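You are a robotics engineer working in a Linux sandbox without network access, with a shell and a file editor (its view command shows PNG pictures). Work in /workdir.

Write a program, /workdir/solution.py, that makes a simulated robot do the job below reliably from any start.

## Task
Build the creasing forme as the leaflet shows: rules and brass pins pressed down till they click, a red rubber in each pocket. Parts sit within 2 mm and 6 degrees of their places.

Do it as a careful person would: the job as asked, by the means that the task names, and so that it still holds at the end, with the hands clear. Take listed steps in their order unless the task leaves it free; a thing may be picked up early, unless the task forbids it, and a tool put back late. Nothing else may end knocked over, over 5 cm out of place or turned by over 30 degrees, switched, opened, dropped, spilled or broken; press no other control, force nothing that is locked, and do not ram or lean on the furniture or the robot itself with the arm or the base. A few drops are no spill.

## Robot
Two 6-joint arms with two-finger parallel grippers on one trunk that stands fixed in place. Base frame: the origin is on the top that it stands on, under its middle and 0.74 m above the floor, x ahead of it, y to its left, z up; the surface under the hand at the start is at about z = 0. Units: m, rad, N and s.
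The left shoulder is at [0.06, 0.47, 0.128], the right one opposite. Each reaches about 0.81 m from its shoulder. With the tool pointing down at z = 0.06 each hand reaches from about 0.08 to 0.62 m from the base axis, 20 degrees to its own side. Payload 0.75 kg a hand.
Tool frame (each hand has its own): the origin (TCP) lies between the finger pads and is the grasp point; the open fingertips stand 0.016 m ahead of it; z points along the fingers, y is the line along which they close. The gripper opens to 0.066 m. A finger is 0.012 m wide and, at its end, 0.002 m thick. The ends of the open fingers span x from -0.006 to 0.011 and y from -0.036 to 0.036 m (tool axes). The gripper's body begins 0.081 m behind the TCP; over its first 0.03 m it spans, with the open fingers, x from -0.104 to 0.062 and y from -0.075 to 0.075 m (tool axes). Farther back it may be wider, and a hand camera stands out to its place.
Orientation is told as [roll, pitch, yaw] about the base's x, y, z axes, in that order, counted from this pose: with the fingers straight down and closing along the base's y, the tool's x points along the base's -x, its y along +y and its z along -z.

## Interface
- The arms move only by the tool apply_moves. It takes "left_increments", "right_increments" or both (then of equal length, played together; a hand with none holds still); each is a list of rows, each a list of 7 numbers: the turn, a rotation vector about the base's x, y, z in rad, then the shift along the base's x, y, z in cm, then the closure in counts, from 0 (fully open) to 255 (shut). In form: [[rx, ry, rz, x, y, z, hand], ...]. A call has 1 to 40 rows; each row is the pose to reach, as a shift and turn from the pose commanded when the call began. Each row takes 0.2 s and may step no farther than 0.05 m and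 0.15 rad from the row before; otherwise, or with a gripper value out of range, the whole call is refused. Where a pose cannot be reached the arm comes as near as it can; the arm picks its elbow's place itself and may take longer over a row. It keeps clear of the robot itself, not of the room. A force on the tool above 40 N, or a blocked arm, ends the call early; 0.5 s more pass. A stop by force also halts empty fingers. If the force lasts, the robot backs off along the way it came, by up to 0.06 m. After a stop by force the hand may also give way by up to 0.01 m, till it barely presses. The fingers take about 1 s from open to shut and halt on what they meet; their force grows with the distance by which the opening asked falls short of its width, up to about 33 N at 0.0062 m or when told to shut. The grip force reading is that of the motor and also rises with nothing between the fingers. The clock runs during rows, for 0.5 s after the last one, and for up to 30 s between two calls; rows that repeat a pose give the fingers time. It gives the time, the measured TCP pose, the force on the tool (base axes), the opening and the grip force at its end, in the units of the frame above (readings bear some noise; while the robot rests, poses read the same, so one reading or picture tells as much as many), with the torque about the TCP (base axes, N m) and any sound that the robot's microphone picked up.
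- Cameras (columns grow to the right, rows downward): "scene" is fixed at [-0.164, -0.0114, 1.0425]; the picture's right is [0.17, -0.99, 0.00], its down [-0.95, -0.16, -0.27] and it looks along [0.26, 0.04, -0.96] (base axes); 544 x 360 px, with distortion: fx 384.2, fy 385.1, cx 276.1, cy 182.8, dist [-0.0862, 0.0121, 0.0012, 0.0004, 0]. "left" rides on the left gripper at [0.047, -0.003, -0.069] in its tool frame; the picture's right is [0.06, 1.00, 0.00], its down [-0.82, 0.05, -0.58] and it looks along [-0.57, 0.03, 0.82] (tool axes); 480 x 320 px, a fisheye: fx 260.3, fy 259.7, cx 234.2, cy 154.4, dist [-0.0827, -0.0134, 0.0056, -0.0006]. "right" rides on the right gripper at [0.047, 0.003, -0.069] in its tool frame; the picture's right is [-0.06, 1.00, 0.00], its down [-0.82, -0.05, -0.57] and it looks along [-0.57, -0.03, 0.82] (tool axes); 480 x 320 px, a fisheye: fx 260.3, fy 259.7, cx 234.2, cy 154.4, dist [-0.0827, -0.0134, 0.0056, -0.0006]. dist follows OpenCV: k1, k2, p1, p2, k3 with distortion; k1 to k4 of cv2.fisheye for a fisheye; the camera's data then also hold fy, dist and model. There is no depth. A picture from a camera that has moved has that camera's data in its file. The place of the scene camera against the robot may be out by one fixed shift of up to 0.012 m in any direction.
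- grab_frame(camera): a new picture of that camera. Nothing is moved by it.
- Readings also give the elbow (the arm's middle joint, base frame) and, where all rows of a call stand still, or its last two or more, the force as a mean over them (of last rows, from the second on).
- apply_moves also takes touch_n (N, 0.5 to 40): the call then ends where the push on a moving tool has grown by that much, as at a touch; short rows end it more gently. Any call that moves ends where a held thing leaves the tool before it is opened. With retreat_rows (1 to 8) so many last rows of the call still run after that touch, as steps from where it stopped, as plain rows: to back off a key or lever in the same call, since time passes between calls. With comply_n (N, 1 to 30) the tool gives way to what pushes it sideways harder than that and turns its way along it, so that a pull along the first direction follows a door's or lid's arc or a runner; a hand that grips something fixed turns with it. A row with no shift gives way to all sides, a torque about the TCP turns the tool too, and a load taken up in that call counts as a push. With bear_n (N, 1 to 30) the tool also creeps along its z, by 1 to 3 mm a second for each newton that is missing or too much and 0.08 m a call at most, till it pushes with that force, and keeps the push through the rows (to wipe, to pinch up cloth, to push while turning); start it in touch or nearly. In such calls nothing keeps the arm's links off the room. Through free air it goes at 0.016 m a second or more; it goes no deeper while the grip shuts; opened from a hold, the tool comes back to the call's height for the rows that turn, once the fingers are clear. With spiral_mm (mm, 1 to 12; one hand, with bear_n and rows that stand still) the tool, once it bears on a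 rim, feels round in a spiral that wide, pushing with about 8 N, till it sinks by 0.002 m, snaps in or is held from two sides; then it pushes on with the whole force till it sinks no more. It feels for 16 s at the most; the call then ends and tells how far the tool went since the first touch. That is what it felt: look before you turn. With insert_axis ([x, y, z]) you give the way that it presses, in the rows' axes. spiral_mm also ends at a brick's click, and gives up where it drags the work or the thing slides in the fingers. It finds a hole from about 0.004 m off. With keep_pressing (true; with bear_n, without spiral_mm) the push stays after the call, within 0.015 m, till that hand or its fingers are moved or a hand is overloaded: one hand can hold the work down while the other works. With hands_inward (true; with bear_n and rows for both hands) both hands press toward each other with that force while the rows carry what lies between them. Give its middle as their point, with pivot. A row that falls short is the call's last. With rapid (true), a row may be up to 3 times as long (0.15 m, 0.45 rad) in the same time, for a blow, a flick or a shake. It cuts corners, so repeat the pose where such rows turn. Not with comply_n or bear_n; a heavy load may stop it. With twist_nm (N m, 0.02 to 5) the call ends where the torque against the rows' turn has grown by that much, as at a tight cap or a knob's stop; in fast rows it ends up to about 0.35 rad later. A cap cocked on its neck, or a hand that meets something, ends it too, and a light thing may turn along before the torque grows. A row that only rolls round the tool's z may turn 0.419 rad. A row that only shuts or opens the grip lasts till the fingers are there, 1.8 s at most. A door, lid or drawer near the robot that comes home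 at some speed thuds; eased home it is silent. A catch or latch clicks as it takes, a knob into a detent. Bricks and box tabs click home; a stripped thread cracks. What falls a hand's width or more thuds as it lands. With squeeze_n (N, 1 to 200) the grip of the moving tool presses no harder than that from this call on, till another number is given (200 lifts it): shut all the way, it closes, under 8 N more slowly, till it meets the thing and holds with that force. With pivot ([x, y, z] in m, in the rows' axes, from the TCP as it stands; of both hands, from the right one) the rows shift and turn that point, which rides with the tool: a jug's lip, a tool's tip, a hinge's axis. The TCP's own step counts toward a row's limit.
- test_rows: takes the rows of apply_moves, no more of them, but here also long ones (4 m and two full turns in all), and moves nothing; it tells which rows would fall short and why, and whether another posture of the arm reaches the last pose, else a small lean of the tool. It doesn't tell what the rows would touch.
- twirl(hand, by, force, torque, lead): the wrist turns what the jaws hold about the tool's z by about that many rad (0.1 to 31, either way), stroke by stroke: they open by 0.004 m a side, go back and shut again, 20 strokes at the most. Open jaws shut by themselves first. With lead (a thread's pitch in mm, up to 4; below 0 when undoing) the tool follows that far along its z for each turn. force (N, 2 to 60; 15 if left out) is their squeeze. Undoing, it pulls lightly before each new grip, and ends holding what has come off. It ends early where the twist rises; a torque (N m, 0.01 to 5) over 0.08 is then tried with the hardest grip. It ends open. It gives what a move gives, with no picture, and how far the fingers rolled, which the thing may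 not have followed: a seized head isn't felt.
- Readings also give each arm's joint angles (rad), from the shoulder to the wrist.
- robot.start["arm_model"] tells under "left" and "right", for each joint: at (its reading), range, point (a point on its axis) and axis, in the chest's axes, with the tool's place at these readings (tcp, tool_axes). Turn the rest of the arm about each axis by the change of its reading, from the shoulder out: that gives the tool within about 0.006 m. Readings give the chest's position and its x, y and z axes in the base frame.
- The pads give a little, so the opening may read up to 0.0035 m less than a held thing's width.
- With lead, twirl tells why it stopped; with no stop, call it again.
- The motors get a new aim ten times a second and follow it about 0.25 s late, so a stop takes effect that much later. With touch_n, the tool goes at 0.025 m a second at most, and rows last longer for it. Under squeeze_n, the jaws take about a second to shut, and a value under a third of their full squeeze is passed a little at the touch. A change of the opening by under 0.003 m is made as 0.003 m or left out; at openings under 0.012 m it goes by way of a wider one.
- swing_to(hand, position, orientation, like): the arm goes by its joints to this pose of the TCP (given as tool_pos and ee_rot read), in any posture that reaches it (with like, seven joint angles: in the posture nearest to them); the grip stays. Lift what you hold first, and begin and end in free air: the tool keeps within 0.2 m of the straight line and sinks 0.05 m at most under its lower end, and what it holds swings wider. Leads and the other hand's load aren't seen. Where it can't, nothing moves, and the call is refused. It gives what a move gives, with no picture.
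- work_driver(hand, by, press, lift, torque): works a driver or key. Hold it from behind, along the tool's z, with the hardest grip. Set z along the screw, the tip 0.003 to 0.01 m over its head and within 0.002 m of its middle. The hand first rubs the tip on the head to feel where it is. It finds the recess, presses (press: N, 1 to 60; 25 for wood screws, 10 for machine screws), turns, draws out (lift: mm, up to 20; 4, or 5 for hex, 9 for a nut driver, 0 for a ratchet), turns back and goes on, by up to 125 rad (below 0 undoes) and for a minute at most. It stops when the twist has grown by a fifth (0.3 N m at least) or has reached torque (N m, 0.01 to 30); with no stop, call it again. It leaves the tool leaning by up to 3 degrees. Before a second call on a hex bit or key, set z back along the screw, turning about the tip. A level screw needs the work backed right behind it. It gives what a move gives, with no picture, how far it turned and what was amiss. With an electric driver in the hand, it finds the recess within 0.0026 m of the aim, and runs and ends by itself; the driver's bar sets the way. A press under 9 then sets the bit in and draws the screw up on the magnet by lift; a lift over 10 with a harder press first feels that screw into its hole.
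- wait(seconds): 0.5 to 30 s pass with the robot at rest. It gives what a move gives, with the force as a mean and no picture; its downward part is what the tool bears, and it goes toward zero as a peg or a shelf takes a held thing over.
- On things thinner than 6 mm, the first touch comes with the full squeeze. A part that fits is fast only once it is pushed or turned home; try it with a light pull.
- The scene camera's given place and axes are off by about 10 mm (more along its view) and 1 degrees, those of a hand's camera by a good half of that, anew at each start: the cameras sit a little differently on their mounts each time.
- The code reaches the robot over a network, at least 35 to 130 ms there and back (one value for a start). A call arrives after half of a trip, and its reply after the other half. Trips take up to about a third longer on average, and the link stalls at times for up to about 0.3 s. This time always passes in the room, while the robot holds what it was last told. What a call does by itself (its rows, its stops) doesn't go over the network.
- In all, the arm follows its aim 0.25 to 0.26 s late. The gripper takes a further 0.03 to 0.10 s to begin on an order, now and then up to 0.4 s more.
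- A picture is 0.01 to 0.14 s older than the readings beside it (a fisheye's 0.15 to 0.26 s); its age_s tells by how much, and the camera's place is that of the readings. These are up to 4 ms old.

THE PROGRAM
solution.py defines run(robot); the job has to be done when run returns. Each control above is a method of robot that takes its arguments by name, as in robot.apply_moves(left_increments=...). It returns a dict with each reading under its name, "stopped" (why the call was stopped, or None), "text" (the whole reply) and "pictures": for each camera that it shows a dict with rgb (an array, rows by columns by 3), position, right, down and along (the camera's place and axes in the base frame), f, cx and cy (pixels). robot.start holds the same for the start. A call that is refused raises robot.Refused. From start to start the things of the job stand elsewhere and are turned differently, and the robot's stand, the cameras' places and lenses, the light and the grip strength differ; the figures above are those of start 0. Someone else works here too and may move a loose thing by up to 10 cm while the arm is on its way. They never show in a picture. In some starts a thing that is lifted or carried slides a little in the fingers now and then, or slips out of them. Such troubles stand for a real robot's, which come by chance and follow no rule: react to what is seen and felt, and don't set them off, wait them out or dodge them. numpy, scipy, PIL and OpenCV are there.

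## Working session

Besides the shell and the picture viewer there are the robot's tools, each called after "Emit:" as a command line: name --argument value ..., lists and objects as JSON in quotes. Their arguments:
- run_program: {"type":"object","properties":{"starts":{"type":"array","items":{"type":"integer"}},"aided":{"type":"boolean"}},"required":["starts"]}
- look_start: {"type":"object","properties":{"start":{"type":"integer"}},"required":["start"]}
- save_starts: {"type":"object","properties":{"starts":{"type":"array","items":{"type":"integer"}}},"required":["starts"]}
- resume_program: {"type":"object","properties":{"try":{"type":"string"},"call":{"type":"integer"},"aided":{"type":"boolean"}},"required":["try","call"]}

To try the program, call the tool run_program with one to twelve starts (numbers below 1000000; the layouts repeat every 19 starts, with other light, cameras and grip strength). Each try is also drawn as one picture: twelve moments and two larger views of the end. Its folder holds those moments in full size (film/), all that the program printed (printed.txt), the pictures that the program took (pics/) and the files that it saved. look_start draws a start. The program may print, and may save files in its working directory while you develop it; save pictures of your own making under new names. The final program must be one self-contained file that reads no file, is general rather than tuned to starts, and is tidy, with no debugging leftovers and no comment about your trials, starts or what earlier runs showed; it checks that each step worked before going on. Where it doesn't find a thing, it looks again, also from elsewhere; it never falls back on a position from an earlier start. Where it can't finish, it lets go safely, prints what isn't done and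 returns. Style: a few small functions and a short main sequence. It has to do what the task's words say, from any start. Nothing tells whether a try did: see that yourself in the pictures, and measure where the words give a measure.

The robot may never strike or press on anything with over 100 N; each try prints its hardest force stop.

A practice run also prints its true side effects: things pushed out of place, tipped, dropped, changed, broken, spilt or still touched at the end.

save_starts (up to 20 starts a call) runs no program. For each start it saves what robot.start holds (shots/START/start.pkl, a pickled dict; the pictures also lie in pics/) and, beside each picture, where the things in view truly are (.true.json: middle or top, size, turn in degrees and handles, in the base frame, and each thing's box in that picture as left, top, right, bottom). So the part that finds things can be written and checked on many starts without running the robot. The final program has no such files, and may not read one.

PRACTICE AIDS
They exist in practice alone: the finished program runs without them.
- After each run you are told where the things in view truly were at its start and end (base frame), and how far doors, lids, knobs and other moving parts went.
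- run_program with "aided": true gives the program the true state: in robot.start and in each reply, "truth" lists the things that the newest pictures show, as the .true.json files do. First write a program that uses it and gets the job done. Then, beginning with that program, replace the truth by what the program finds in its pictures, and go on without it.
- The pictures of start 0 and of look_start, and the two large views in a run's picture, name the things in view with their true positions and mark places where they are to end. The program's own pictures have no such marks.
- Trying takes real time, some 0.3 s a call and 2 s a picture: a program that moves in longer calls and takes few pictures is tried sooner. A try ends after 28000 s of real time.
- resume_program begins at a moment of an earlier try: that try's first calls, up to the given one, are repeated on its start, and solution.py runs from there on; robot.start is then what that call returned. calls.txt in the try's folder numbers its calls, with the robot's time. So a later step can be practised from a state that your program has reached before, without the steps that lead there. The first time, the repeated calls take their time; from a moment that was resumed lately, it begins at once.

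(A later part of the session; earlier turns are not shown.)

```bash
cd /workdir && cat src/50_work.py
```

```text
# ---------------------------------------------------------------- choosing arm and grip

HOVER = 45 * MM
Move = namedtuple('Move', 'cost arm grip source seat turn target target_turn')


def tips_at(depth, lean, yaw=0.0):
    """The tool's pose in a part's frame, its lowest fingertip corner that far below the part's top."""
    return at(z=5.5 * MM * abs(np.sin(lean)) - depth, yaw=yaw) @ pose((0, -lean, 0)) @ DOWN @ at(z=-FINGERTIP)


def strain(arm, forme, T):
    """How awkward it is to work at a tool pose: near the end of the reach, near the robot or the leaflet, or tried in vain."""
    joints = arm.solve(at(z=HOVER) @ T)
    if joints is None or joints[2] < STRETCHED or arm.solve(T, joints) is None:
        return np.inf
    hand = apply(inv(forme.place_for(arm)) @ T, HAND)
    leaflet = max(0, (hand[:, 1] - 0.5 * hand[:, 2] - 0.13 - np.maximum(abs(hand[:, 0]) - 0.2, 0)).max())
    failures = sum((abs(gap(T, other)) < doubt_of(7, 15)).all() for other in arm.failed_at)
    return (8 * max(0, 1.05 - joints[2], 0.75 - joints[4]) + (joints[5] / 2.4) ** 6 + 2 * joints[3] ** 2
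            + leaflet / (10 * MM) + arm.crowding(T) / (4 * MM) + 3 * failures)


def best_turn(arm, forme, board, seat, grip):
    """The cost and the turn of the easiest way round to hold a part in its seat."""
    top = board.place_for(arm) @ seat.top
    turns = arm.heading(top[:3, 3]) - yaw_of(top) + np.array([0, -40, 40, -80, 80]) * DEG if seat.kind is PIN else (0, np.pi)
    return min((strain(arm, forme, top @ at(yaw=turn) @ grip) + 0.01 * k, turn) for k, turn in enumerate(turns))


def best_move(arms, forme, source, seats, target):
    """The easiest way for one arm to bring a part from one of these seats to a seat of the forme."""
    best = Move(np.inf, *[None] * 7)
    for lean in (0, 10, -10, 20, -20, 28, -28, 35, -35):
        for arm, across in product(arms, (0, 90) if target.kind is RUBBER else (0,)):
            grip = tips_at(target.kind.grip_depth + abs(lean) / 20 * MM, lean * DEG, across * DEG)
            extra = abs(lean) / 10 + across / 60
            cost, target_turn = best_turn(arm, forme, forme, target, grip) if extra < best.cost else (np.inf, 0)
            for seat in seats if cost + extra < best.cost else ():
                more, turn = best_turn(arm, forme, source, seat, grip)
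                if cost + extra + more < best.cost:
                    best = Move(cost + extra + more, arm, grip, source, seat, turn, target, target_turn)
    return best


def plan(arms, forme, source, kind):
    """The hardest empty seat, and the first move toward it: straight there, or into another empty seat on the way."""
    seats = [seat for seat in source.seats_for(kind) if seat.full]
    direct = {target: best_move(arms, forme, source, seats, target) for target in forme.seats_for(kind) if not target.full}
    goal = max(direct, key=lambda target: direct[target].cost)
    routes = [[direct[goal]]]
    if direct[goal].cost > 3:
        routes += [[first, best_move(arms, forme, forme, [stop], goal)] for stop, first in direct.items() if stop is not goal]
    return goal, min(routes, key=lambda route: sum(move.cost + 2 for move in route))[0]


# ---------------------------------------------------------------- handling a part

def width_in(grip, kind):
    return abs(grip[:3, 1]) @ kind.size


def approach(arm, board, where, heights, up=np.array([0, 0, 1])):
    """Steps down to a tool pose given in the board's frame, correcting by sight, till it is there."""
    for count, height in enumerate(heights + heights[-1:] * 2, 1):
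        goal = at(*up * height * MM) @ where
        arm.go(board.pose[arm] @ goal)
        sight(arm, board)
        miss = gap(goal, inv(board.pose[arm]) @ arm.tool)
        if count >= len(heights) and np.linalg.norm(miss[3:] * [1, 1, 0.7]) < 1.4 * MM:
            break


def holds(arm):
    width = arm.load and width_in(inv(arm.held), arm.load)
    return bool(width) and max(width - 5 * MM, 0.6 * MM) < arm.opening < width + 1.5 * MM


def close_on(arm, kind, top, grip):
    """Shuts the fingers on the part whose top is at this pose."""
    off = gap(inv(grip), inv(arm.tool) @ top)
    arm.open_to(0)
    arm.play([], squeeze_n=kind.squeeze)
    arm.load, arm.held = kind, moved(inv(grip), off * [0, 1, 0, 1, 0, 1])
    say('  closed', kind.name, show(off), 'opening', arm.opening)
    if not holds(arm):
        raise Trouble(f'the {kind.name} was not gripped')


def let_go(arm, play=7 * MM):
    arm.open_to(width_in(inv(arm.held), arm.load) + play)
    arm.load = arm.held = None
    arm.play([])


def pick(arm, board, seat, turn, grip):
    top = seat.top @ at(z=0.6 * seat.high, yaw=turn)
    arm.open_to(width_in(grip, seat.kind) + (7 if board.fixed else 14) * MM)
    arm.travel(board.place_for(arm) @ at(z=HOVER) @ top @ grip)
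    sight(arm, board, wide=True)
    approach(arm, board, top @ grip, (20, 7, 0))
    seat.full, seat.high = False, 0
    close_on(arm, seat.kind, board.pose[arm] @ top, grip)


def draw_out(arm, rubber):
    """Draws a rubber that stands too near the arm's base out to a free place, the hand leaning away from the base."""
    pic, start = arm.look(), rubber.pose[arm][:3, 3]
    green, lanes = colours(pic)[1], []
    for turn in np.array([0, 20, -20, 40, -40, 55, -55]) * DEG:
        lane = at(*start[:2], 0, arm.heading(start) + turn)
        floor = apply(inv(pic.pose) @ lane, np.array([[x, y, 0] for x in range(30, 95, 6) for y in range(-30, 31, 6)]) * MM)
        clear, hidden = (pic.sample(mask, pic.pixels(floor)).mean() for mask in (green, 1.0 - pic.free))
        lanes.append((clear + 0.8 * hidden - 0.02 * abs(turn), apply(lane, [62 * MM, 0, start[2]])))
    free, end = max(lanes, key=lambda lane: lane[0])
    say('draw out', start * 1000, end * 1000, [round(float(l[0]), 2) for l in lanes])
    if free < 0.85:
        raise Trouble('there is no room beside a rubber')
    first, last = (at(*point, arm.heading(point)) @ tips_at(11 * MM, -30 * DEG) for point in (start, end))
    arm.open_to(46 * MM)
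    arm.travel(first @ at(z=-60 * MM))
    sight(arm, rubber, wide=True)
    first = at(*rubber.pose[arm][:2, 3] - start[:2]) @ first
    out = (arm.forward(arm.command(arm.solve(first)))[:3, 3] - arm.shoulder) * [1, 1, 0]
    first[:3, 3] += unit(out) * max(0, 0.124 - np.linalg.norm(out))
    say('  radius', np.linalg.norm(out))
    arm.go(first, step=12 * MM)
    arm.open_to(0)
    arm.play([], squeeze_n=12)
    say('  opening', arm.opening, truth_near(arm))
    arm.follow([at(z=5 * MM) @ moved(first, gap(first, last) * share) for share in np.linspace(0, 1, 6)] + [last])
    arm.open_to(46 * MM)
    arm.play([])
    arm.rise(HOVER)
    return at(*end)


def steps_at(pic, image, outlines, inner, outer):
    """By how much the image exceeds, so many pixels within the upper and the lower end of each outline, what lies beyond."""
    ends = np.take_along_axis(outlines, outlines[..., 1:].argsort(1)[:, [0, -1]], 1)
    inside, beyond = (np.mean([pic.sample(image, ends + [[u, v], [u, -v]], np.nan) for u in (-1, 0, 1)], 0) for v in (inner, -outer))
    return np.nan_to_num(inside - beyond)


def likeness(pic, kind, outlines):
    """How well each outline fits a held part: its tint ends there. A pin's shiny top shows by any change of colour."""
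    colour = pic.log_colour()
    tint = np.tanh(np.subtract(*colour[kind.tint]) / 2)
    if kind is not PIN:
        return steps_at(pic, tint, outlines, 2.3, 0.7).sum(1)
    whole, top = (np.minimum(np.linalg.norm([steps_at(pic, image, lines, reach, reach) for image in colour], axis=0), 1.2)
                  for lines, reach in ((outlines, 1.5), (outlines[:, PIN.corners[:, 2] == 0], 2.5)))
    return (steps_at(pic, np.minimum(tint, 0.35), outlines, 1.5, 1.5) + 0.15 * whole).sum(1) + 0.1 * top[:, 0]


def check_hold(arm, pic):
    """Finds how far the part has slid sideways in the fingers, and a pin swung; a swing too small to be sure of counts as none."""
    kind = arm.load
    section = apply(arm.held, kind.corners[kind.corners[:, 2] == 0] if kind in RULES else kind.corners) * [1, 0, 1]
    slides, swings = np.array(list(product(np.arange(-10, 10, 0.2), np.arange(-39, 40, 1.5) if kind is PIN else [0]))).T
    pads, level = at(z=FINGERTIP - 4 * MM), np.cross([0, 1, 0], arm.held[:3, 2])
    shifts = [pads @ pose((0, swing * DEG, 0), level * slide * MM) @ inv(pads) for slide, swing in zip(slides, swings)]
    outlines = pic.pixels(np.array([apply(inv(arm.camera) @ shift, section) for shift in shifts]))
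    scores = likeness(pic, kind, outlines) * np.exp(-0.5 * ((slides / 8) ** 2 + (swings / 40) ** 2))
    say('  raw swing', swings[scores.argmax()]) if kind is PIN else 0
    if abs(swings[scores.argmax()]) < 7:
        scores[swings != 0] = 0
    say('  hold', round(scores.max(), 3), round(slides[scores.argmax()], 1), swings[scores.argmax()], truth_near(arm))
    note(what='hold', fit=dict(pose=inv(arm.camera) @ shifts[scores.argmax()] @ arm.held, hits=np.ones(1)), camera=arm.camera, held=arm.held, load=kind.name)
    if scores.max() > 0.025:
        arm.held = shifts[scores.argmax()] @ arm.held


def foot_of(arm, mouth):
    """The pose of the held part's underside, seen from a seat's mouth."""
    return inv(mouth) @ arm.tool @ arm.held @ at(z=-arm.load.size[2])


def tool_for(arm, foot):
    return foot @ at(z=arm.load.size[2]) @ inv(arm.held)


def tamp(arm, forme, beside):
    """Presses the held part on the board, which shows how deep it sits in the fingers, and levels a lightly held one."""
    approach(arm, forme, tool_for(arm, beside), (9,))
    spot = forme.pose[arm] @ beside
    targets = [tool_for(arm, spot @ at(z=height * MM)) for height in (5, 2, 0, -1, -1.5)]
    arm.follow(targets, np.linspace([0, 0, 0], [0, 0, -4], 5), spot[:3, 3], squeeze_n=PIN.squeeze if arm.load is PIN else 20)
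    arm.play([], squeeze_n=arm.load.squeeze)
    sight(arm, forme)
    foot = gap(at(), foot_of(arm, forme.pose[arm] @ beside))
    say('  tamp', show(foot), truth_near(arm))
    height, swing = arm.load.size[2], abs(arm.held[1, :3])
    arm.held = arm.held @ at(z=-height) @ pose(-foot[:3] * swing, (0, 0, -foot[5])) @ at(z=height)


def regrip(arm, forme, grip):
    """Lets the tamped part stand free between the fingers, and takes it anew."""
    kind, top = arm.load, inv(forme.pose[arm]) @ arm.tool @ arm.held
    top = at(*top[:2, 3], kind.size[2], yaw_of(top))
    arm.relax()
    let_go(arm, 5 * MM)
    arm.settle()
    approach(arm, forme, top @ grip, (0,))
    close_on(arm, kind, forme.pose[arm] @ top, grip)


# A part goes in corner first: the corner is swept against the seat's side and then its end, and the part is set upright.
# Each stage leads to a row in so many steps. Its second half is repeated if the corner then stands too high or too deep.
#                       shift (mm)       share of tilt  push (N)         steps  highest
#                       along across up  roll pitch     along across up
RULE_ENTRY = np.array([[-3.0, -1.7, 2.0, 1, 1, 0.0, 0.0, 0.0, 0, 0.0],
                       [-3.0, -1.7, -1.0, 1, 1, 0.0, 0.0, -0.7, 2, 0.3],
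                       [-3.0, 0.5, -1.7, 1, 1, 0.0, 0.8, -1.1, 4, -0.6],
                       [-3.0, 0.0, -2.8, 0, 1, 0.0, 0.0, -0.4, 5, -1.8],
                       [1.5, 0.0, -3.2, 0, 1, 1.3, 0.0, -0.3, 3, -1.8],
                       [1.2, 0.0, -4.2, 0, 0, 1.0, 0.0, -0.9, 4, -1.5]])
BLOCK_ENTRY = np.array([[-2.0, -2.0, 2.0, 1, 1, 0.0, 0.0, 0.0, 0, 0.0],
                        [-2.0, -2.0, -1.8, 1, 1, 0.0, 0.0, -0.3, 3, -0.7],
                        [0.7, 0.7, -2.8, 1, 1, 0.4, 0.4, -0.7, 3, -1.4],
                        [0.3, 0.3, -3.2, 0, 0, 0.2, 0.2, -1.5, 4, -1.2]])
DEEPEST = -4.8


def tilted(arm, mouth, way, step):
    """The tool pose for a step of an entry. The columns of way point along, across and up, toward the leading corner."""
    corner = way @ (arm.load.size * [0.5, 0.5, 0])
    roll, pitch = np.cross([0, 0, 1], way.T[1::-1]) * (arm.load.tilt * step[3:5])[:, None]
    return tool_for(arm, mouth @ pose(pitch, corner + way @ step[:3] * MM) @ pose(roll) @ at(*-corner))


def ways_in(arm, frame):
    """The ways within reach to lead the held part into the mouth at this pose, those toward the shoulder first."""
    if arm.load is PIN:
        ways = [at(yaw=arm.heading(frame[:3, 3]) - yaw_of(frame))[:3, :3] * [0, side, 1] for side in (1, -1)]
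    else:
        inward = np.where((arm.shoulder - frame[:3, 3]) @ frame[:3, :2] > 0, 1, -1)
        ways = [np.diag([*inward * signs, 1]) for signs in ((1, 1), (1, -1), (-1, 1), (-1, -1))]
    found = []
    for way in ways:
        T = tilted(arm, frame, way, RULE_ENTRY[0])
        joints = arm.solve(at(z=12 * MM) @ T, arm.want)
        if joints is not None and joints[2] > min(0.8, arm.want[2] - 0.1):
            found.append((arm.crowding(T) // (6 * MM), len(found), way))
    if not found:
        raise Trouble(f'the {arm.load.name} cannot be tilted at its seat')
    return [way for _, _, way in sorted(found)]


def enter(arm, forme, mouth, attempt):
    """Leads the held part into the mouth of its seat; at some later attempts, by another corner."""
    ways, stages = ways_in(arm, forme.pose[arm] @ mouth), RULE_ENTRY if arm.load in RULES else BLOCK_ENTRY
    way = ways[(0, 0, 1, 0, 2, 0)[attempt] % len(ways)]
    corner, lower = way @ (arm.load.size * [0.5, 0.5, 0]), 0
    approach(arm, forme, tilted(arm, mouth, way, stages[0]), (12, 6, 1))
    say('  enter', attempt, len(ways), np.diag(way)[:2], 'q2 %.2f' % arm.joints[2], 'miss')
    for start, end in zip(stages, stages[1:]):
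        steps, rolled, upright = np.linspace(start, end, int(end[8]) + 1)[1:], end[3] == 1, not end[4]
        for steps in (steps, steps[len(steps) // 2:]):
            frame = forme.pose[arm] @ mouth
            targets = [at(z=-lower * MM) @ tilted(arm, frame, way, step) for step in steps]
            arm.follow(targets, steps[:, 5:8] @ (frame[:3, :3] @ way).T, apply(frame, corner),
                       dead=(0.03 * rolled, 0.012 if upright else 0.03))
            sight(arm, forme)
            along, across, up = (apply(foot_of(arm, forme.pose[arm] @ mouth), corner) - corner) @ way / MM
            say('    stage', np.array([along, across, up]), 'low %.1f' % lower, truth_near(arm))
            if max(along, across) > 3.5:
                raise Trouble('the corner slid over the seat')
            if DEEPEST < up < end[9] or upright:
                break
            lower = np.clip(lower + up - np.clip(up, DEEPEST + 1, end[9] - 0.7), -2.5, 2.5)
        if up > end[9] and not rolled:
            raise Trouble('the corner does not sink into the seat')


def press(arm, forme, where, point, limits):
    """Presses down toward a tool pose in small steps, no harder than needed or than the limits for the way and its end,
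    till something clicks. Gives the height that was left. The pose and the point pressed are in the forme's frame."""
    force, least = 1.5, np.inf
    while True:
        target = forme.pose[arm] @ where
        high = gap(target, arm.tool)[5]
        stuck, least = least - high < 0.7 * MM, min(least, high)
        down = int(least < 3.5 * MM)
        force = 1.4 * force + 1 if stuck else max(force, down * min(5.5, limits[1]))
        say('      push %.1f high %.1f' % (force, high * 1000), arm.reply[arm.side + '_ft_force'], arm.heard, truth_near(arm))
        if arm.clicked or force > limits[down] or high < -4 * MM:
            break
        arm.want = arm.turned = arm.joints
        arm.follow([at(z=max(high - 2.5 * MM, -0.5 * MM)) @ target], [[0, 0, -force]], apply(forme.pose[arm], point), (0, 0))
        if high > 7 * MM:
            sight(arm, forme)
    say('  pushed %.1f left %.1f' % (force, least * 1000), arm.heard, truth_near(arm))
    arm.relax()
    return max(least, high - 1 * MM)


def look_over(arm, forme, beside):
    arm.rise(22 * MM)
    arm.go(forme.pose[arm] @ tool_for(arm, beside @ at(z=22 * MM)))
    check_hold(arm, sight(arm, forme))


def make_ready(arm, forme, beside, grip, anew):
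    """Brings the held part over the board, makes sure of how it sits in the fingers, and takes it anew if it sits badly."""
    arm.travel(forme.pose[arm] @ tool_for(arm, beside @ at(z=35 * MM)))
    sight(arm, forme, wide=True)
    if not holds(arm):
        raise Trouble(f'the {arm.load.name} is no longer held')
    tamp(arm, forme, beside)
    look_over(arm, forme, beside)
    off = gap(grip @ at(z=FINGERTIP), inv(arm.held) @ at(z=FINGERTIP))
    say('  off', show(off))
    if anew or np.linalg.norm(off[:3]) > 9.5 * DEG or np.hypot(*off[3:5]) > 0.4 * arm.load.size[0] or not -3.5 * MM < off[5] < 2.5 * MM:
        tamp(arm, forme, beside)
        regrip(arm, forme, grip)
        look_over(arm, forme, beside)


def insert(arm, forme, seat, turn, attempt):
    """Leads the held part into a seat and pushes it down; a rule or pin that binds on the way is pressed home once let go."""
    mouth, depth = seat.pose @ at(yaw=turn), arm.load.size[2] - arm.load.proud
    enter(arm, forme, mouth, attempt)
    limits, enough = ((4, 4), 1.4 * MM) if arm.load is RUBBER else ((6, 18 * (seat.goal is seat)), depth - 5 * MM)
    seat.high = press(arm, forme, tool_for(arm, mouth @ at(z=-depth)), mouth[:3, 3], limits)
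    if seat.high > enough:
        raise Trouble(f'the {arm.load.name} does not go down')


def place(arm, forme, seat, turn, grip):
    """Tries a few times to put the held part in a seat of the forme; tells whether that worked."""
    arm.heard = ''
    for attempt in range(6):
        try:
            arm.rise(30 * MM if attempt else 55 * MM)
            make_ready(arm, forme, seat.beside @ at(yaw=turn), grip, attempt == 3)
            insert(arm, forme, seat, turn, attempt)
        except Trouble:
            if not arm.clicked:
                if holds(arm):
                    continue
                raise
        let_go(arm)
        seat.full, seat.fast = True, arm.clicked or seat.kind is RUBBER and seat.goal is seat
        arm.rise(HOVER)
        say('  placed', attempt, arm.heard, truth_near(arm, (forme.pose[arm] @ seat.pose)[:3, 3]))
        return True
    return False


def press_home(arms, forme, seat, along):
    """Presses a part down with the shut fingertips, so far along it from its middle; tells whether it stands in its seat."""
    top = seat.top @ at(x=along * seat.kind.size[0])
    options = [(lean / 10 + 2 * np.cos(turn * DEG) ** 2, arm, top @ tips_at(0, lean * DEG, turn * DEG) @ at(x=-5 * MM * (lean > 0)))
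               for arm in arms for lean in (0, 12, 24, 35) for turn in range(0, 360, 30)]
    _, arm, where = min(options, key=lambda o: o[0] + strain(o[1], forme, forme.pose[o[1]] @ o[2]))
    arm.open_to(3 * MM)
    arm.travel(forme.pose[arm] @ at(z=35 * MM) @ where)
    arm.heard = ''
    sight(arm, forme, wide=True)
    approach(arm, forme, where, (13,))
    say('  home', along, arm.side)
    try:
        left = press(arm, forme, where, top[:3, 3], (10, 30))
        seat.high = max(left, 0)
        return abs(left) < 3.5 * MM
    finally:
        seat.fast = arm.clicked
        arm.rise(HOVER)


# ---------------------------------------------------------------- setting a fallen rule upright

def flat_grip(kind, turn):
    """The tool's pose, in the frame of a rule's face, to hold it near one end by the edges, or a short one by the ends."""
    if kind is SHORT:
        return tips_at(kind.size[1], 0, turn + 90 * DEG)
    return at(yaw=turn) @ at(x=-min(kind.size[0] / 2 - 4 * MM, 28 * MM)) @ tips_at(kind.size[1], 0)


def pick_lying(arm, forme, rule):
    """Takes a fallen rule with the fingertips on what it lies on. Another time, it is taken the other way round."""
    grip = min((flat_grip(rule.kind, turn) for turn in (0, np.pi)), key=lambda grip: strain(arm, forme, rule.pose[arm] @ grip))
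    arm.failed_at.append(rule.pose[arm] @ grip)
    arm.open_to(width_in(rule.kind.face @ grip, rule.kind) + 9 * MM)
    arm.travel(at(z=HOVER) @ rule.pose[arm] @ grip)
    arm.heard = ''
    sight(arm, rule, wide=True)
    approach(arm, rule, grip, (24, 14))
    press(arm, rule, at(z=-5 * MM) @ grip, grip[:3, 3], (3, 3))
    face = at(z=gap(rule.pose[arm] @ grip, arm.tool)[5]) @ rule.pose[arm]
    close_on(arm, rule.kind, face @ inv(rule.kind.face), rule.kind.face @ grip)
    arm.rise(0.1)
    say('  up', arm.opening, truth_near(arm))


def offer(giver, forme, facing, ways):
    """Holds a rule out aslant over the forme, in the easiest of these ways, a face toward one arm and the top toward the other."""
    top = at(*forme.pose[giver][:2, 3], 0.13, np.pi * (facing.shoulder[1] < 0)) @ pose((45 * DEG, 0, 0))
    giver.held = min((giver.held @ way for way in ways), key=lambda held: strain(giver, forme, top @ inv(held)))
    giver.travel(top @ inv(giver.held))
    sight(giver, forme, wide=True)
    say('  offered', giver.joints, giver.opening, truth_near(giver))
    if not holds(giver):
        raise Trouble(f'the {giver.load.name} is no longer held')
    return inv(forme.pose[giver]) @ giver.tool @ giver.held


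def take_over(taker, forme, top, grip):
    """Takes the rule that the other hand offers, with its top at this pose in the forme's frame."""
    giver, where = taker.other, top @ grip
    taker.open_to(width_in(grip, giver.load) + 16 * MM)
    taker.travel(forme.pose[taker] @ where @ at(z=-60 * MM))
    sight(taker, forme, wide=True)
    approach(taker, forme, where, (22, 0), -where[:3, 2])
    say('  taking', taker.joints, truth_near(taker))
    close_on(taker, giver.load, forme.pose[taker] @ top, grip)
    let_go(giver, 12 * MM)
    giver.go(giver.tool @ at(z=-50 * MM), step=12 * MM)
    say('  handed', taker.opening, truth_near(taker))


def hand_over(giver, forme):
    """Turns a rule that is held flat the other way up and passes it to the other hand; gives that hand's move to a seat."""
    kind, seat = giver.load, Seat(giver.load, 0, 0)
    seat.top = offer(giver, forme, giver, [pose((0, np.pi, 0), (0, 0, -kind.size[2]))])
    moves = [best_move([giver.other], forme, forme, [seat], target) for target in forme.seats_for(kind) if not target.full]
    move = min(moves, key=lambda move: move.cost)
    if move.arm is None:
        raise Trouble(f'the {kind.name} cannot be handed over')
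    take_over(move.arm, forme, seat.top @ at(yaw=move.turn), at(z=-1 * MM) @ move.grip)
    return move


def hand_back(giver, forme):
    """Passes a rule that was just picked from its seat to the other hand, which holds it flat."""
    giver.rise(0.1)
    top = offer(giver, forme, giver.other, [at(), at(yaw=np.pi)])
    grip = giver.load.face @ at(z=-4 * MM) @ flat_grip(giver.load, np.pi * (inv(giver.held)[0, 3] < 0))
    take_over(giver.other, forme, top, grip)
```

```bash
cd /workdir && cat src/60_main.py; cat dev/mk.sh dev/final.sh dev/drop.py
```

```text
# ---------------------------------------------------------------- the job

def find_forme(arms, forme):
    def confirm(arm, rough):
        calibrate(arm, forme, rough)
        calibrate(arm.other, forme, rough)

    search(arms, forme.name, lambda pic: spot_boards(pic, forme.size), confirm)


def find_rubber(arms):
    def confirm(arm, rough):
        rubber = survey_loose(arm, LooseRubber(), rough)
        if np.linalg.norm((rubber.pose[arm][:3, 3] - arm.shoulder)[:2]) < 0.148:
            rubber = survey_loose(arm, rubber, draw_out(arm, rubber))
        return rubber

    return search(arms, RUBBER.name, spot_rubbers, confirm)


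def find_rack(arms, forme, racks, kind):
    """The rack that the next part of this kind comes from. If it seems to have none left, it is looked over once more."""
    rack = next(rack for rack in racks if rack.seats_for(kind))

    def confirm(arm, rough):
        if survey(arm, racks, rough) is not rack:
            raise Trouble('that is the other rack')
        if not any(seat.full for seat in rack.seats_for(kind)):
            pic = arm.look()
            for seat in rack.seats_for(kind):
                seat.full = (filled(pic, inv(pic.pose) @ rack.pose[arm], seat) or 0) > 0.4

    if not rack.pose or not any(seat.full for seat in rack.seats_for(kind)):
        rack.pose.clear()
        search(arms, rack.name, lambda pic: spot_boards(pic, rack.size, [board for board in [forme] + racks if board.pose]), confirm)
    return rack


def fetch(move):
    """Picks the part of a move. If that fails, the pose is avoided from then on, and a loose source is looked for anew."""
    try:
        pick(move.arm, move.source, move.seat, move.turn, move.grip)
    except Trouble:
        move.arm.failed_at.append(move.source.place_for(move.arm) @ move.seat.top @ at(yaw=move.turn) @ move.grip)
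        if not move.source.fixed:
            move.source.pose.clear()
        raise


def deliver(forme, move, goal):
    """Puts the held part in the seat of its move or, failing that, in an easier one, from where it can be taken on."""
    arm, grip = move.arm, move.grip
    empty = [(*best_turn(arm, forme, forme, seat, grip), seat) for seat in forme.seats_for(goal.kind) if not seat.full]
    others = sorted((way for way in empty if way[0] < 5 and way[2] is not move.target), key=lambda way: way[0])
    for _, turn, seat in ([(0, move.target_turn, move.target)] + others[:1]) * 2:
        seat.goal = goal
        if place(arm, forme, seat, turn, grip):
            return
        say('  GAVE UP at', seat.pose[:2, 3] * 1000)
        arm.failed_at.append(forme.pose[arm] @ seat.top @ at(yaw=turn) @ grip)
    arm.rise(30 * MM)
    tamp(arm, forme, seat.beside @ at(yaw=turn))
    raise Trouble(f'the {goal.kind.name} does not go in')


def carry(forme, move, goal):
    """Brings a part one seat farther. One that leaves the fingers over a seat is next felt for in that seat."""
    if move.arm is None:
        raise Trouble(f'no {goal.kind.name} can be brought to its place')
    say(move.seat.kind.name, [(move.arm.side, round(float(move.cost), 1), round(np.degrees(np.arccos(-move.grip[2, 2]))), move.target.pose[:2, 3] * 1000)], goal is move.target, move.arm.reply.get('clock'))
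    if not move.arm.load:
        fetch(move)
    try:
        deliver(forme, move, goal)
    except Trouble:
        say('LOST?', move.arm.opening, move.arm.heard, truth_lost(move.arm, move.seat.kind))
        for board in (forme, move.source):
            for seat in board.seats_for(goal.kind):
                seat.full |= np.linalg.norm(gap(board.pose[move.arm] @ seat.top, move.arm.tool)[3:5]) < 18 * MM
        raise


def make_fast(arms, forme, seat):
    """Presses on a rule or pin that has not clicked: on its middle, and if it stands well there, on its ends."""
    for along in {RUBBER: (), PIN: (0,)}.get(seat.kind, (0, 0.35, -0.35)):
        with suppress(Trouble):
            if not press_home(arms, forme, seat, along):
                break
        if seat.fast:
            break


def find_fallen(arms, forme, racks, kind):
    """If a rule of this kind is missing, looks for it where the last mishap was."""
    count = sum(seat.full for board in [forme] + racks for seat in board.seats_for(kind))
    if kind in RULES and count < len(forme.seats_for(kind)) and forme.mishap is not None:
        with suppress(Trouble):
            return survey_loose(nearest_arm(arms, forme.mishap), LyingRule(kind, forme.mishap), forme.mishap)
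    return None


def bring_next(arms, forme, racks, kind):
    """Brings one more part to the forme, a fallen one first."""
    fallen = find_fallen(arms, forme, racks, kind)
    if fallen:
        arm, forme.retrieved = next(iter(fallen.pose)), kind
        pick_lying(arm, forme, fallen)
        move = hand_over(arm, forme)
        goal = move.target
    else:
        goal, move = plan(arms, forme, find_rubber(arms) if kind is RUBBER else find_rack(arms, forme, racks, kind), kind)
    carry(forme, move, goal)


def see_to(arms, forme, seat):
    """Presses a loose part home, or else sets it in anew; a rule that had fallen and goes down but won't click, the other way up."""
    goal = seat if seat.goal.full else seat.goal
    if goal is seat:
        make_fast(arms, forme, seat)
    if seat.fast:
        return
    move = best_move(arms, forme, forme, [seat], goal)
    if move.arm and goal is seat and seat.kind is forme.retrieved and seat.high < 2 * MM:
        fetch(move)
        hand_back(move.arm, forme)
        move = hand_over(move.arm.other, forme)
        goal = move.target
    carry(forme, move, goal)


def next_step(arms, forme, racks, kind):
    """Finds the forme, or sees to a part that stands loose in it, or else brings the next one."""
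    loose = [seat for seat in forme.seats_for(kind) if seat.full and not seat.fast]
    if len(forme.anchor) < len(arms):
        find_forme(arms, forme)
    elif loose:
        see_to(arms, forme, loose[0])
    else:
        bring_next(arms, forme, racks, kind)


def clear_away(arms):
    """Lowers what the hands hold to the boards' height, lets go of it, and takes them off the work."""
    for arm in arms:
        with suppress(Trouble):
            if holds(arm):
                arm.go(at(z=min(BOARD_TOP - foot_of(arm, at())[2, 3], 0)) @ arm.tool, step=10 * MM)
        for _ in range(3):
            with suppress(Trouble):
                if arm.load:
                    let_go(arm)
                if not arm.parked:
                    arm.rise(HOVER)
                    arm.park()


def fit_all(arms, forme, racks, kind):
    """Fits the parts of one kind, starting afresh after each mishap."""
    for _ in range(20):
        checkpoint(arms, [forme] + racks)
        try:
            next_step(arms, forme, racks, kind)
        except Trouble as trouble:
            print(f'Starting afresh: {trouble}.')
            forme.mishap = next((levelled(arm.tool) for arm in arms if arm.load), forme.mishap)
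            clear_away(arms)
        if all(seat.fast for seat in forme.seats_for(kind)):
            return True
    return False


def run(robot):
    arms = [Arm(robot, side) for side in ('left', 'right')]
    arms[0].other, arms[1].other = arms[::-1]
    forme, racks = make_boards()
    for kind in RULES + [RUBBER, PIN]:
        if not fit_all(arms, forme, racks, kind):
            break
    clear_away(arms)
    missing = [seat.kind.name for seat in forme.seats if not seat.fast]
    print('Not fitted: ' + ', '.join(missing) + '.' if missing else 'The forme is built.')
    say('END', missing, final_truth(arms))
#!/bin/bash
cd /workdir; cat src/*.py dev/harness.py "$@" > solution.py; python3 -c "import ast;ast.parse(open('solution.py').read())"
#!/bin/bash
cd /workdir; cat src/*.py | grep -v -E '^\s*(say|note|checkpoint|brief)\(' > solution.py; python3 dev/names.py solution.py; wc -l solution.py; awk 'length>140' solution.py | wc -l

_make_ready = make_ready
DROP = dict(todo=[], rng=None)
def make_ready(arm, forme, beside, grip, anew):
    if DROP['todo'] and arm.load is DROP['todo'][0]:
        kind = DROP['todo'].pop(0); rng = DROP['rng']
        a = arm.tool; b = forme.pose[arm] @ tool_for(arm, beside @ at(z=40 * MM))
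        T = moved(a, gap(a, b) * rng.uniform(*SHARE) * [0, 0, 0, 1, 1, 1]); T = moved(T, [0, 0, rng.uniform(-.4, .4), 0, 0, 0])
        arm.travel(T); arm.open_to(7 * MM); arm.play([]); arm.robot.wait(seconds=1); arm.open_to(0); arm.play([])
        p, near = truth_lost(arm, kind); say('DROPPED', kind.name, p, [t for t in near if t[2] > 3])
        raise Trouble('dropped on purpose')
    return _make_ready(arm, forme, beside, grip, anew)

def run(robot):
    robot = spy(robot)
    arms = [Arm(robot, side) for side in ('left', 'right')]
    arms[0].other, arms[1].other = arms[::-1]
    forme, racks = make_boards()
    DROP.update(todo=list(RULES), rng=np.random.default_rng(int(abs(robot.start['left_tool_pos'][0]) * 1e5)))
    find_forme(arms, forme)
    for kind in RULES:
        for step in range(7):
            checkpoint(arms, [forme] + racks)
            try:
                next_step(arms, forme, racks, kind)
            except Trouble as trouble:
                print(f'Starting afresh: {trouble}.')
                forme.mishap = next((levelled(arm.tool) for arm in arms if arm.load), forme.mishap)
                clear_away(arms)
            if any(s.fast for s in forme.seats_for(kind)): break
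        count = sum(seat.full for board in [forme] + racks for seat in board.seats_for(kind))
        say('RESULT', kind.name, step, count, [(s.full, s.fast) for s in forme.seats_for(kind) if s.full])
    clear_away(arms)
    say('END', final_truth(arms))
SHARE = (0.25, 0.95)
```

```bash
cd /workdir && cat src/40_find.py; cat dev/harness.py; ls dev runs | head -120
```

```text
# ---------------------------------------------------------------- finding things

CELL = 3 * MM
GRID = np.stack(np.meshgrid(np.arange(-0.15, 0.75, CELL), np.arange(-0.6, 0.6, CELL), 0), -1)[:, :, 0]
WIDE, NEAR = (16, 12, 8, 5, 3, 2), (8, 5, 3, 2)


def colours(pic):
    r, g, b = np.moveaxis(cv2.GaussianBlur(pic.rgb, (0, 0), 0.7).astype(np.float32) + 4, -1, 0)
    wood = np.where(r > 250, r > 1.12 * b, (r > 1.06 * g) & (r > 1.25 * b)) & (r < 1.5 * g) & (r > 70) & (b > 0.3 * r)
    green = (g > 1.06 * r) & (g > 1.04 * b)
    red = (r > np.interp(r, (170, 250), (1.7, 1.3)) * np.maximum(g, b)) & (r > 50)
    return [(mask & (pic.free > 0)).astype(np.float32) for mask in (wood, green, red, ~(wood | green | red) & (g > 60))]


def spot_boards(pic, size, avoid=(), steel=False):
    """Rough poses, best first, of wooden or steel rectangles of this size on the green top."""
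    pixels = pic.pixels(apply(inv(pic.pose) @ at(z=BOARD_TOP), GRID))
    wood, green, _, grey = (pic.sample(mask, pixels) for mask in colours(pic))
    stuff, least = (grey, 0.5) if steel else (wood, 0.25)
    half = int(np.hypot(*size) / 2 / CELL) + 8
    u, v = np.meshgrid(*[np.arange(-half, half + 1) * CELL] * 2)
    yaws, scores = np.arange(0, 90 if size[0] == size[1] else 180, 3) * DEG, []
    for a in yaws:
        out = np.maximum(abs(u * np.cos(a) + v * np.sin(a)) - size[0] / 2, abs(v * np.cos(a) - u * np.sin(a)) - size[1] / 2)
        body, rim, ring = (m / m.sum() for m in (out < 0, (out < 0) & (out > -15 * MM), (out > 3 * MM) & (out < 20 * MM)))
        scores.append(cv2.filter2D(stuff, -1, (body + rim) / 2 - ring, borderType=cv2.BORDER_CONSTANT)
                      - cv2.filter2D(green, -1, (body + rim) / 2, borderType=cv2.BORDER_CONSTANT))
    scores, found = np.array(scores), []
    for board in avoid:
        inside = abs(apply(inv(board.place_for(None)), GRID)[..., :2]) < board.size / 2 + 40 * MM
        scores[:, inside.all(-1)] = -1
    while len(found) < 3 and scores.max() > least:
        a, i, j = np.unravel_index(scores.argmax(), scores.shape)
        found.append(at(*GRID[i, j, :2], BOARD_TOP, yaws[a]))
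        scores[:, np.linalg.norm(GRID - GRID[i, j], axis=-1) < 0.12] = -1
    return found


def spot_rubbers(pic):
    """Rough poses of red things of a rubber's size that stand on the green top."""
    _, green, red, _ = colours(pic)
    count, _, stats, centres = cv2.connectedComponentsWithStats(np.uint8(red))
    found = []
    for k in range(1, count):
        point = pic.ground(centres[k], RUBBER.size[2] / 2)
        area = stats[k, cv2.CC_STAT_AREA] * (np.linalg.norm(point - pic.pose[:3, 3]) / pic.focal[0]) ** 2
        ring = circle(at(*point[:2]), 35 * MM)[:, 0]
        if 200 < area / MM ** 2 < 1300 and pic.sample(green, pic.pixels(apply(inv(pic.pose), ring))).mean() > 0.3:
            found.append(at(*point[:2], RUBBER.size[2]))
    return found


def filled(pic, T, seat):
    """How much of a seat's part shows, by its colour, where its top belongs; None if that is out of view."""
    length, width, _ = seat.kind.size
    probes = np.array([[[x, y, 0] for y in (-1 * MM, 0, 1 * MM, -width - 5 * MM, width + 5 * MM)] for x in np.linspace(-0.4, 0.4, 9) * length])
    pixels = pic.pixels(apply(T @ seat.top, probes))
    r, g, b = (pic.sample(channel, pixels) + 4 for channel in np.moveaxis(np.float32(pic.rgb), -1, 0))
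    tint = (r - b) / (r + b)
    if seat.kind is RUBBER:
        match = r[:, 1] > 1.6 * g[:, 1]
    elif seat.kind is PIN:
        match = (tint[:, :3].max(1) > tint[:, 3:].min(1) + 0.12) & (r[:, 1] > 0.3 * r[:, 3:].max(1))
    else:
        match = (tint[:, :3].min(1) < 0.6 * tint[:, 3:].max(1)) & (r[:, :3].min(1) > 0.3 * r[:, 3:].min(1))
    in_view = pic.sample(pic.free, pixels[:, 1]) > 0
    return match[in_view].mean() if in_view.sum() > 2 else None


def agreement(pic, T, board):
    """How well the picture bears out which seats of a board are full."""
    shown = [(filled(pic, T, seat), seat.full) for seat in board.seats]
    return np.mean([0.5] + [share if full else 1 - share for share, full in shown if share is not None])


def most_hits(fits):
    return max(fits, key=lambda fit: fit.hits.sum())


def nearby(T, step):
    return [at(x * step, y * step) @ T for x, y in ((0, 0), (1, 1), (1, -1), (-1, 1), (-1, -1))]


def viewpoint(arm, point, distance, turn=0.0, slant=22 * DEG):
    """A reachable tool pose from which the camera sees the point at this slant to the fingers' direction."""
    back = at(*distance * np.array([np.sin(slant), 0, -np.cos(slant)]) - arm.camera[:3, 3])
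    views = {lean: at(*point, arm.heading(point)) @ pose((0, -lean * DEG, 0)) @ at(yaw=turn) @ DOWN @ back for lean in range(-45, 41, 5)}
    for lean in sorted(views, key=lambda lean: abs(lean + 10) + 5 * arm.crowding(views[lean]) / MM):
        joints = arm.solve(views[lean])
        if joints is not None and joints[2] > STRETCHED:
            return views[lean]
    raise Trouble('no view of a thing is within reach')


def views_of(arm, point, distance, opening, slant=22 * DEG):
    """Pictures of a place from above, the hand turned in different ways, or from as near to that as the arm gets."""
    arm.open_to(opening)
    for turn in (0, 40, -40):
        with suppress(Trouble):
            arm.travel(viewpoint(arm, point, distance, turn * DEG, slant))
        yield arm.look()


def nearest_arm(arms, T):
    return min(arms, key=lambda arm: np.linalg.norm(arm.shoulder - T[:3, 3]))


def look_around(arms):
    """Pictures of the top: the scene camera's, then the hands' from several places."""
    for arm in arms:
        arm.park()
    yield Picture(arms[0].robot.grab_frame(camera='scene')['pictures']['scene'])
    for distance, spots in ((0.32, ((75, 0.28), (100, 0.3), (35, 0.3))), (0.42, ((0, 0.26), (15, 0.45), (55, 0.48)))):
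        for arm, (bearing, reach) in product(arms, spots):
            turned = at(*arm.shoulder[:2], 0, -np.sign(arm.shoulder[1]) * bearing * DEG)
            yield next(views_of(arm, apply(turned, [reach, 0, 0]), distance, FULL_OPENING))


def search(arms, name, spot, confirm):
    """Looks around until a closer look confirms something spotted."""
    for pic in look_around(arms):
        for rough in spot(pic):
            with suppress(Trouble):
                return confirm(nearest_arm(arms, rough), rough)
    raise Trouble(f'the {name} was not found')


def levelled(T):
    return at(*T[:2, 3], BOARD_TOP, yaw_of(T))


def identify(pic, boards, rough):
    """The board that fits the picture best near a rough place, and its fit."""
    size = boards[0].size
    spots = [T for T in spot_boards(pic, size) if np.linalg.norm(gap(T, rough)[3:]) < 0.15]
    turns = np.arange(0, 360, 90 if size[0] == size[1] else 180) * DEG
    guesses = [inv(pic.pose) @ T @ at(yaw=turn) for spot in spots[:1] + [rough] for T in nearby(spot, 9 * MM) for turn in turns]
    fits = [(board, board.fit(pic, guess, doubt_of(5, 30), WIDE)) for board in boards for guess in guesses]
    return max(fits, key=lambda pair: pair[1].hits.sum() * agreement(pic, pair[1].pose, pair[0]))


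def survey(arm, boards, rough, least=0.45):
    """Looks at a place from above; gives which of the boards lies there, having found its pose."""
    for pic in views_of(arm, rough[:3, 3], 0.27, FULL_OPENING, 26 * DEG):
        board, fit = identify(pic, boards, rough)
        if fit.share < least:
            level = levelled(pic.pose @ fit.pose)
            pic.pose = level @ inv(fit.pose)
            board, fit = identify(pic, boards, level)
        say('survey', board.name, fit.hits.sum(), '%.2f %.2f' % (fit.share, agreement(pic, fit.pose, board)), show(gap(at(), arm.tool @ arm.camera @ fit.pose)))
        if fit.share > least and agreement(pic, fit.pose, board) > 0.6:
            board.pose[arm] = arm.tool @ arm.camera @ fit.pose
            return board
    raise Trouble('no board is where one seemed to be')


def survey_loose(arm, thing, rough):
    """Looks from above at the place where a rubber or a fallen rule seemed to be, and finds its pose."""
    for pic in views_of(arm, rough[:3, 3], 0.21, 40 * MM):
        for spot in sorted(thing.spot(pic), key=lambda T: np.linalg.norm(gap(T, rough)[3:])):
            fit = most_hits(thing.fit(pic, inv(pic.pose) @ spot @ T, doubt_of(3, 6), NEAR) for T in thing.variants)
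            say(thing.name, fit.hits.sum(), round(fit.share, 2), show(gap(at(), pic.pose @ fit.pose)))
            note(what='loose', pic=pic.pose, fit=fit, board=thing.name, spot=spot)
            if fit.share > thing.least:
                thing.pose = {arm: pic.pose @ fit.pose}
                return thing
    raise Trouble(f'no {thing.name} is where one seemed to be')


def sight(arm, board, wide=False):
    """Brings the arm's idea of a board's pose up to date from one picture."""
    pic, guess = arm.look(), board.place_for(arm)
    free = pic.free.copy()
    if arm.load:
        pic.hide(cv2.convexHull(np.float32(pic.pixels(apply(inv(arm.camera) @ arm.held, arm.load.corners)))), 2)

    def credible(fit):
        return arm not in board.anchor or np.linalg.norm(gap(pic.pose, board.anchor[arm] @ inv(fit.pose))[3:]) < 13 * MM

    fit = near = board.fit(pic, inv(pic.pose) @ guess, doubt_of(1, 3), NEAR)
    if wide and fit.share < 0.8:
        others = [board.fit(pic, inv(pic.pose) @ T, doubt_of(2, 15), WIDE) for T in nearby(board.anchor.get(arm, guess), 8 * MM)]
        fit = max([near] + others, key=lambda fit: credible(fit) * fit.hits.sum() * (1.15 if fit is near else 1))
    note(what='sight', pic=pic.pose, fit=fit, board=board.name, camera=arm.camera, full=[s.full for s in board.seats], held=arm.held, load=arm.load and arm.load.name)
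    say('      sight', board.name, fit.hits.sum(), '%.2f' % fit.share, show(gap(arm.tool, guess @ inv(fit.pose) @ inv(arm.camera))))
    seen = credible(fit) and (fit.share > 0.45 or fit.hits.sum() > 45 and not wide)
    if not seen and not board.fixed and (wide or fit.seen > 60):
        raise Trouble(f'the {board.name} was not seen')
    board.pose[arm], pic.free, pic.share = pic.pose @ fit.pose if seen else guess, free, fit.share
    return pic


def find_camera(arm):
    """Finds the camera's place on the gripper from how it sees the fingers."""
    pic, model = arm.look(masked=False), finger_model(arm.opening)
    shifts = np.array(list(product(range(-30, 31, 5), range(-20, 21, 5), range(-32, 33, 8)))) * MM
    guesses = [at(*shift) @ inv(arm.camera) for shift in shifts]
    fit = most_hits(fit_pose(pic, pic.light, T, model, doubt_of(0.6, 8), WIDE) for T in guesses)
    say('fingers', fit.hits.sum(), fit.share, show(gap(arm.camera, inv(fit.pose))))
    if fit.share < 0.78:
        raise Trouble('the fingers were not seen')
    arm.camera = inv(fit.pose)


def find_offsets(arm, forme, views):
    """Finds the joints' offsets with which all views, each joint angles and a pose seen, show one level forme."""
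    def misses(v):
        errors = [gap(arm.forward(q + v[:6]), at(v[6], v[7], BOARD_TOP, v[8]) @ inv(T) @ inv(arm.camera)) for q, T in views]
        return np.r_[(errors / doubt_of(0.2, 1)).ravel(), v[:6] / (3 * DEG)]

    start = forme.pose[arm]
    best = least_squares(misses, np.r_[arm.offsets, start[:2, 3], yaw_of(start)], loss='soft_l1').x
    say('offsets', np.degrees(best[:6]), best[6:8] * 1000, np.degrees(best[8]), abs(misses(best)[:-6].reshape(-1, 6)).max(0))
    arm.offsets, forme.pose[arm] = best[:6], at(best[6], best[7], BOARD_TOP, best[8])


def calibrate(arm, forme, rough):
    """Gets to know an arm and its camera from several views of the forme."""
    forme.anchor.pop(arm, None)
    survey(arm, [forme], rough, 0.55)
    views = [(arm.joints, inv(arm.tool @ arm.camera) @ forme.pose[arm])]
    arm.open_to(40 * MM)
    for count, (turn, distance, shift) in enumerate(((0, 0.18, 0.03), (-50, 0.2, 0.06), (50, 0.2, 0.06), (0, 0.2, 0.12))):
        find_offsets(arm, forme, views)
        middle = forme.pose[arm][:3, 3]
        arm.go(viewpoint(arm, middle + shift * unit(arm.shoulder - middle) * [1, 1, 0], distance, turn * DEG, 10 * DEG))
        if not count:
            find_camera(arm)
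            find_offsets(arm, forme, views)
        if sight(arm, forme, wide=True).share > 0.6:
            views.append((arm.joints, inv(arm.tool @ arm.camera) @ forme.pose[arm]))
    if len(views) < 4:
        raise Trouble('the forme was not seen well')
    find_offsets(arm, forme, views)
    forme.anchor[arm] = forme.pose[arm]


import pickle as _pk, time as _tm
_print = print
_OUT = open('out.txt', 'w')
def say(*a):
    with np.printoptions(precision=2, suppress=True, linewidth=220): _print(*a, file=_OUT, flush=True)
def show(v): return np.r_[np.degrees(v[:3]), np.array(v[3:]) * 1000]
class Spy:
    def __init__(s, robot):
        s._r = robot; s.start = robot.start; s.Refused = robot.Refused; s.f = open('calls.pkl', 'wb'); s.n = 0
        _pk.dump(('start', {}, robot.start), s.f)
    def __getattr__(s, name):
        def call(**kw):
            r = getattr(s._r, name)(**kw); s.n += 1; _pk.dump((name, kw, r), s.f); s.f.flush(); return r
        return call
def note(**kw):
    kw = {k: (dict(v._asdict()) if hasattr(v, '_asdict') else v) for k, v in kw.items()}
    _pk.dump(('note', kw, None), SPY[0].f); SPY[0].f.flush()
SPY = []
def spy(robot):
    SPY.append(Spy(robot)); return SPY[0]

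def checkpoint(arms, boards, **more):
    st = dict(n=SPY[0].n + BASE[0], arms=[{k: v for k, v in a.__dict__.items() if k not in ('robot', 'reply', 'other', 'load')} | dict(load=a.load and a.load.name) for a in arms],
              boards=[dict(pose={a.side: T for a, T in b.pose.items()}, anchor={a.side: T for a, T in b.anchor.items()}, full=[s.full for s in b.seats], fast=[s.fast for s in b.seats]) for b in boards], more=more)
    note(what='checkpoint', state=st); say('checkpoint', st['n'])
BASE = [0]
def restore(robot):
    import base64
    st = _pk.loads(base64.b64decode(STATE)); BASE[0] = st['n']
    arms = []
    for d in st['arms']:
        a = Arm.__new__(Arm); a.failed_at = []; a.turned = d['want']; a.__dict__.update(d); a.robot = robot; a.reply = {}; arms.append(a)
        a.load = {k.name: k for k in RULES + [PIN, RUBBER]}.get(d['load'])
    arms[0].other, arms[1].other = arms[1], arms[0]
    forme, racks = make_boards()
    for b, d in zip([forme] + racks, st['boards']):
        b.pose = {a: d['pose'][a.side] for a in arms if a.side in d['pose']}
        b.anchor = {a: d.get('anchor', d['pose'])[a.side] for a in arms if b.fixed}
        for s, f, g in zip(b.seats, d['full'], d.get('fast', d['full'])): s.full = f; s.fast = g and b.fixed
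    return arms, forme, racks, st['more']
def truth_near(arm, p=None):
    T = [t for t in arm.reply.get('truth', []) if 'holder' not in t['name']]
    if not T: return ''
    p = arm.tool[:3, 3] - [0, 0, .02] if p is None else p
    t = min(T, key=lambda t: np.linalg.norm(t['centre'] - p))
    if np.linalg.norm(t['centre'] - p) > .03: return '-'
    return '%s %s y%d t%d %s dz%.1f' % (t['name'][:6], t['centre'], t['yaw'], t['tilt'], t['foot_top_z'], 1000 * (arm.tool[2, 3] - t['centre'][2]))
def brief(arm):
    t = ' | '.join(l for l in arm.reply['text'].split('\n') if not l.startswith(('left_', 'right_', 'chest', 'left joints', 'right joints', 'truth', 'clock', 'stops so far', 'head pan')))
    if t: say('    *', arm.reply['clock'], t)
def truth_all(arm, kind):
    return [(t['centre'], t['yaw'], t['tilt'], t['foot_top_z']) for t in arm.reply.get('truth', []) if kind.name.split()[0] in t['name'] and 'holder' not in t['name']]
def final_truth(arms):
    T = arms[0].robot.grab_frame(camera='scene').get('truth', [])
    return ' '.join('%s:%d/%d' % (t['name'][:2], t['foot_top_z'][1] * 1000, t['tilt']) for t in T if 'holder' not in t['name'])
def truth_lost(arm, kind):
    arm.robot.wait(seconds=0.5)
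    T = arm.robot.grab_frame(camera=arm.side).get('truth', [])
    return arm.tool[:3, 3], [(t['centre'], t['yaw'], t['tilt'], t['foot_top_z']) for t in T if kind.name.split()[0] in t['name'] and 'holder' not in t['name']]

def print(*a): say('TROUBLE' if a[0].startswith('Start') else '', *a)
def _init(self, m): Exception.__init__(self, m); say('  failed', m)
Trouble.__init__ = _init
_run = run
def run(robot):
    robot = spy(robot)
    if 'STATE' not in globals(): return _run(robot)
    arms, forme, racks = restore(robot)[:3]
    for kind in RULES + [RUBBER, PIN]:
        if not all(s.fast for s in forme.seats_for(kind)) and not fit_all(arms, forme, racks, kind): break
    clear_away(arms)
    say('END', [s.kind.name for s in forme.seats if not s.fast], final_truth(arms))
dev:
X0.pkl
an2.py
an3.py
an4.py
an5.py
ba1.py
ba2.py
ba3.py
calls.py
cam.py
coarse.pkl
coarse.py
devi.py
drop.py
drop2.py
e10.py
e11.py
e12.py
e13.py
e14.py
e15.py
e16.py
e17.py
e18.py
e3.py
e4.py
e5.py
e6.py
e7.py
e8.py
e9.py
ent.py
f_T.pkl
final.sh
fing.py
fing2.py
fing3.py
fitv.py
fr1.py
fr2.py
fr3.py
fs.py
fs2.py
glare.py
harness.py
ho.py
holdp.py
holds.pkl
holds.py
holdt.py
holdv.py
kin.py
lib.py
lo.py
ly.py
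main1.py
mk.sh
names.py
o.sh
pine.pkl
pine.py
pine2.py
pinm.py
pins.pkl
pins.py
pinv.py
prof.py
pst.py
rb.py
rb2.py
rub404.pkl
seq.py
sheet.py
slip.py
st.py
state.py
stg.py
strip.py
sub.py
sum.sh
surv.pkl
surv.py
surv2.py
surv3.py
sw.py
sw2.py
t1.py
t2.py
t3.py
t4.py
t5.py
t6.py
t7.py
t8.py
track.py
xlib.py
xlib2.py
zoom.py

runs:
002_start7
003_start0
004_start0
005_start0
007_start0
008_start0
009_start0
010_start0
011_start0
012_start0
013_start0
014_start0
015_start0
016_start0
017_start0
018_start0
019_start0
020_start0
021_start0
```

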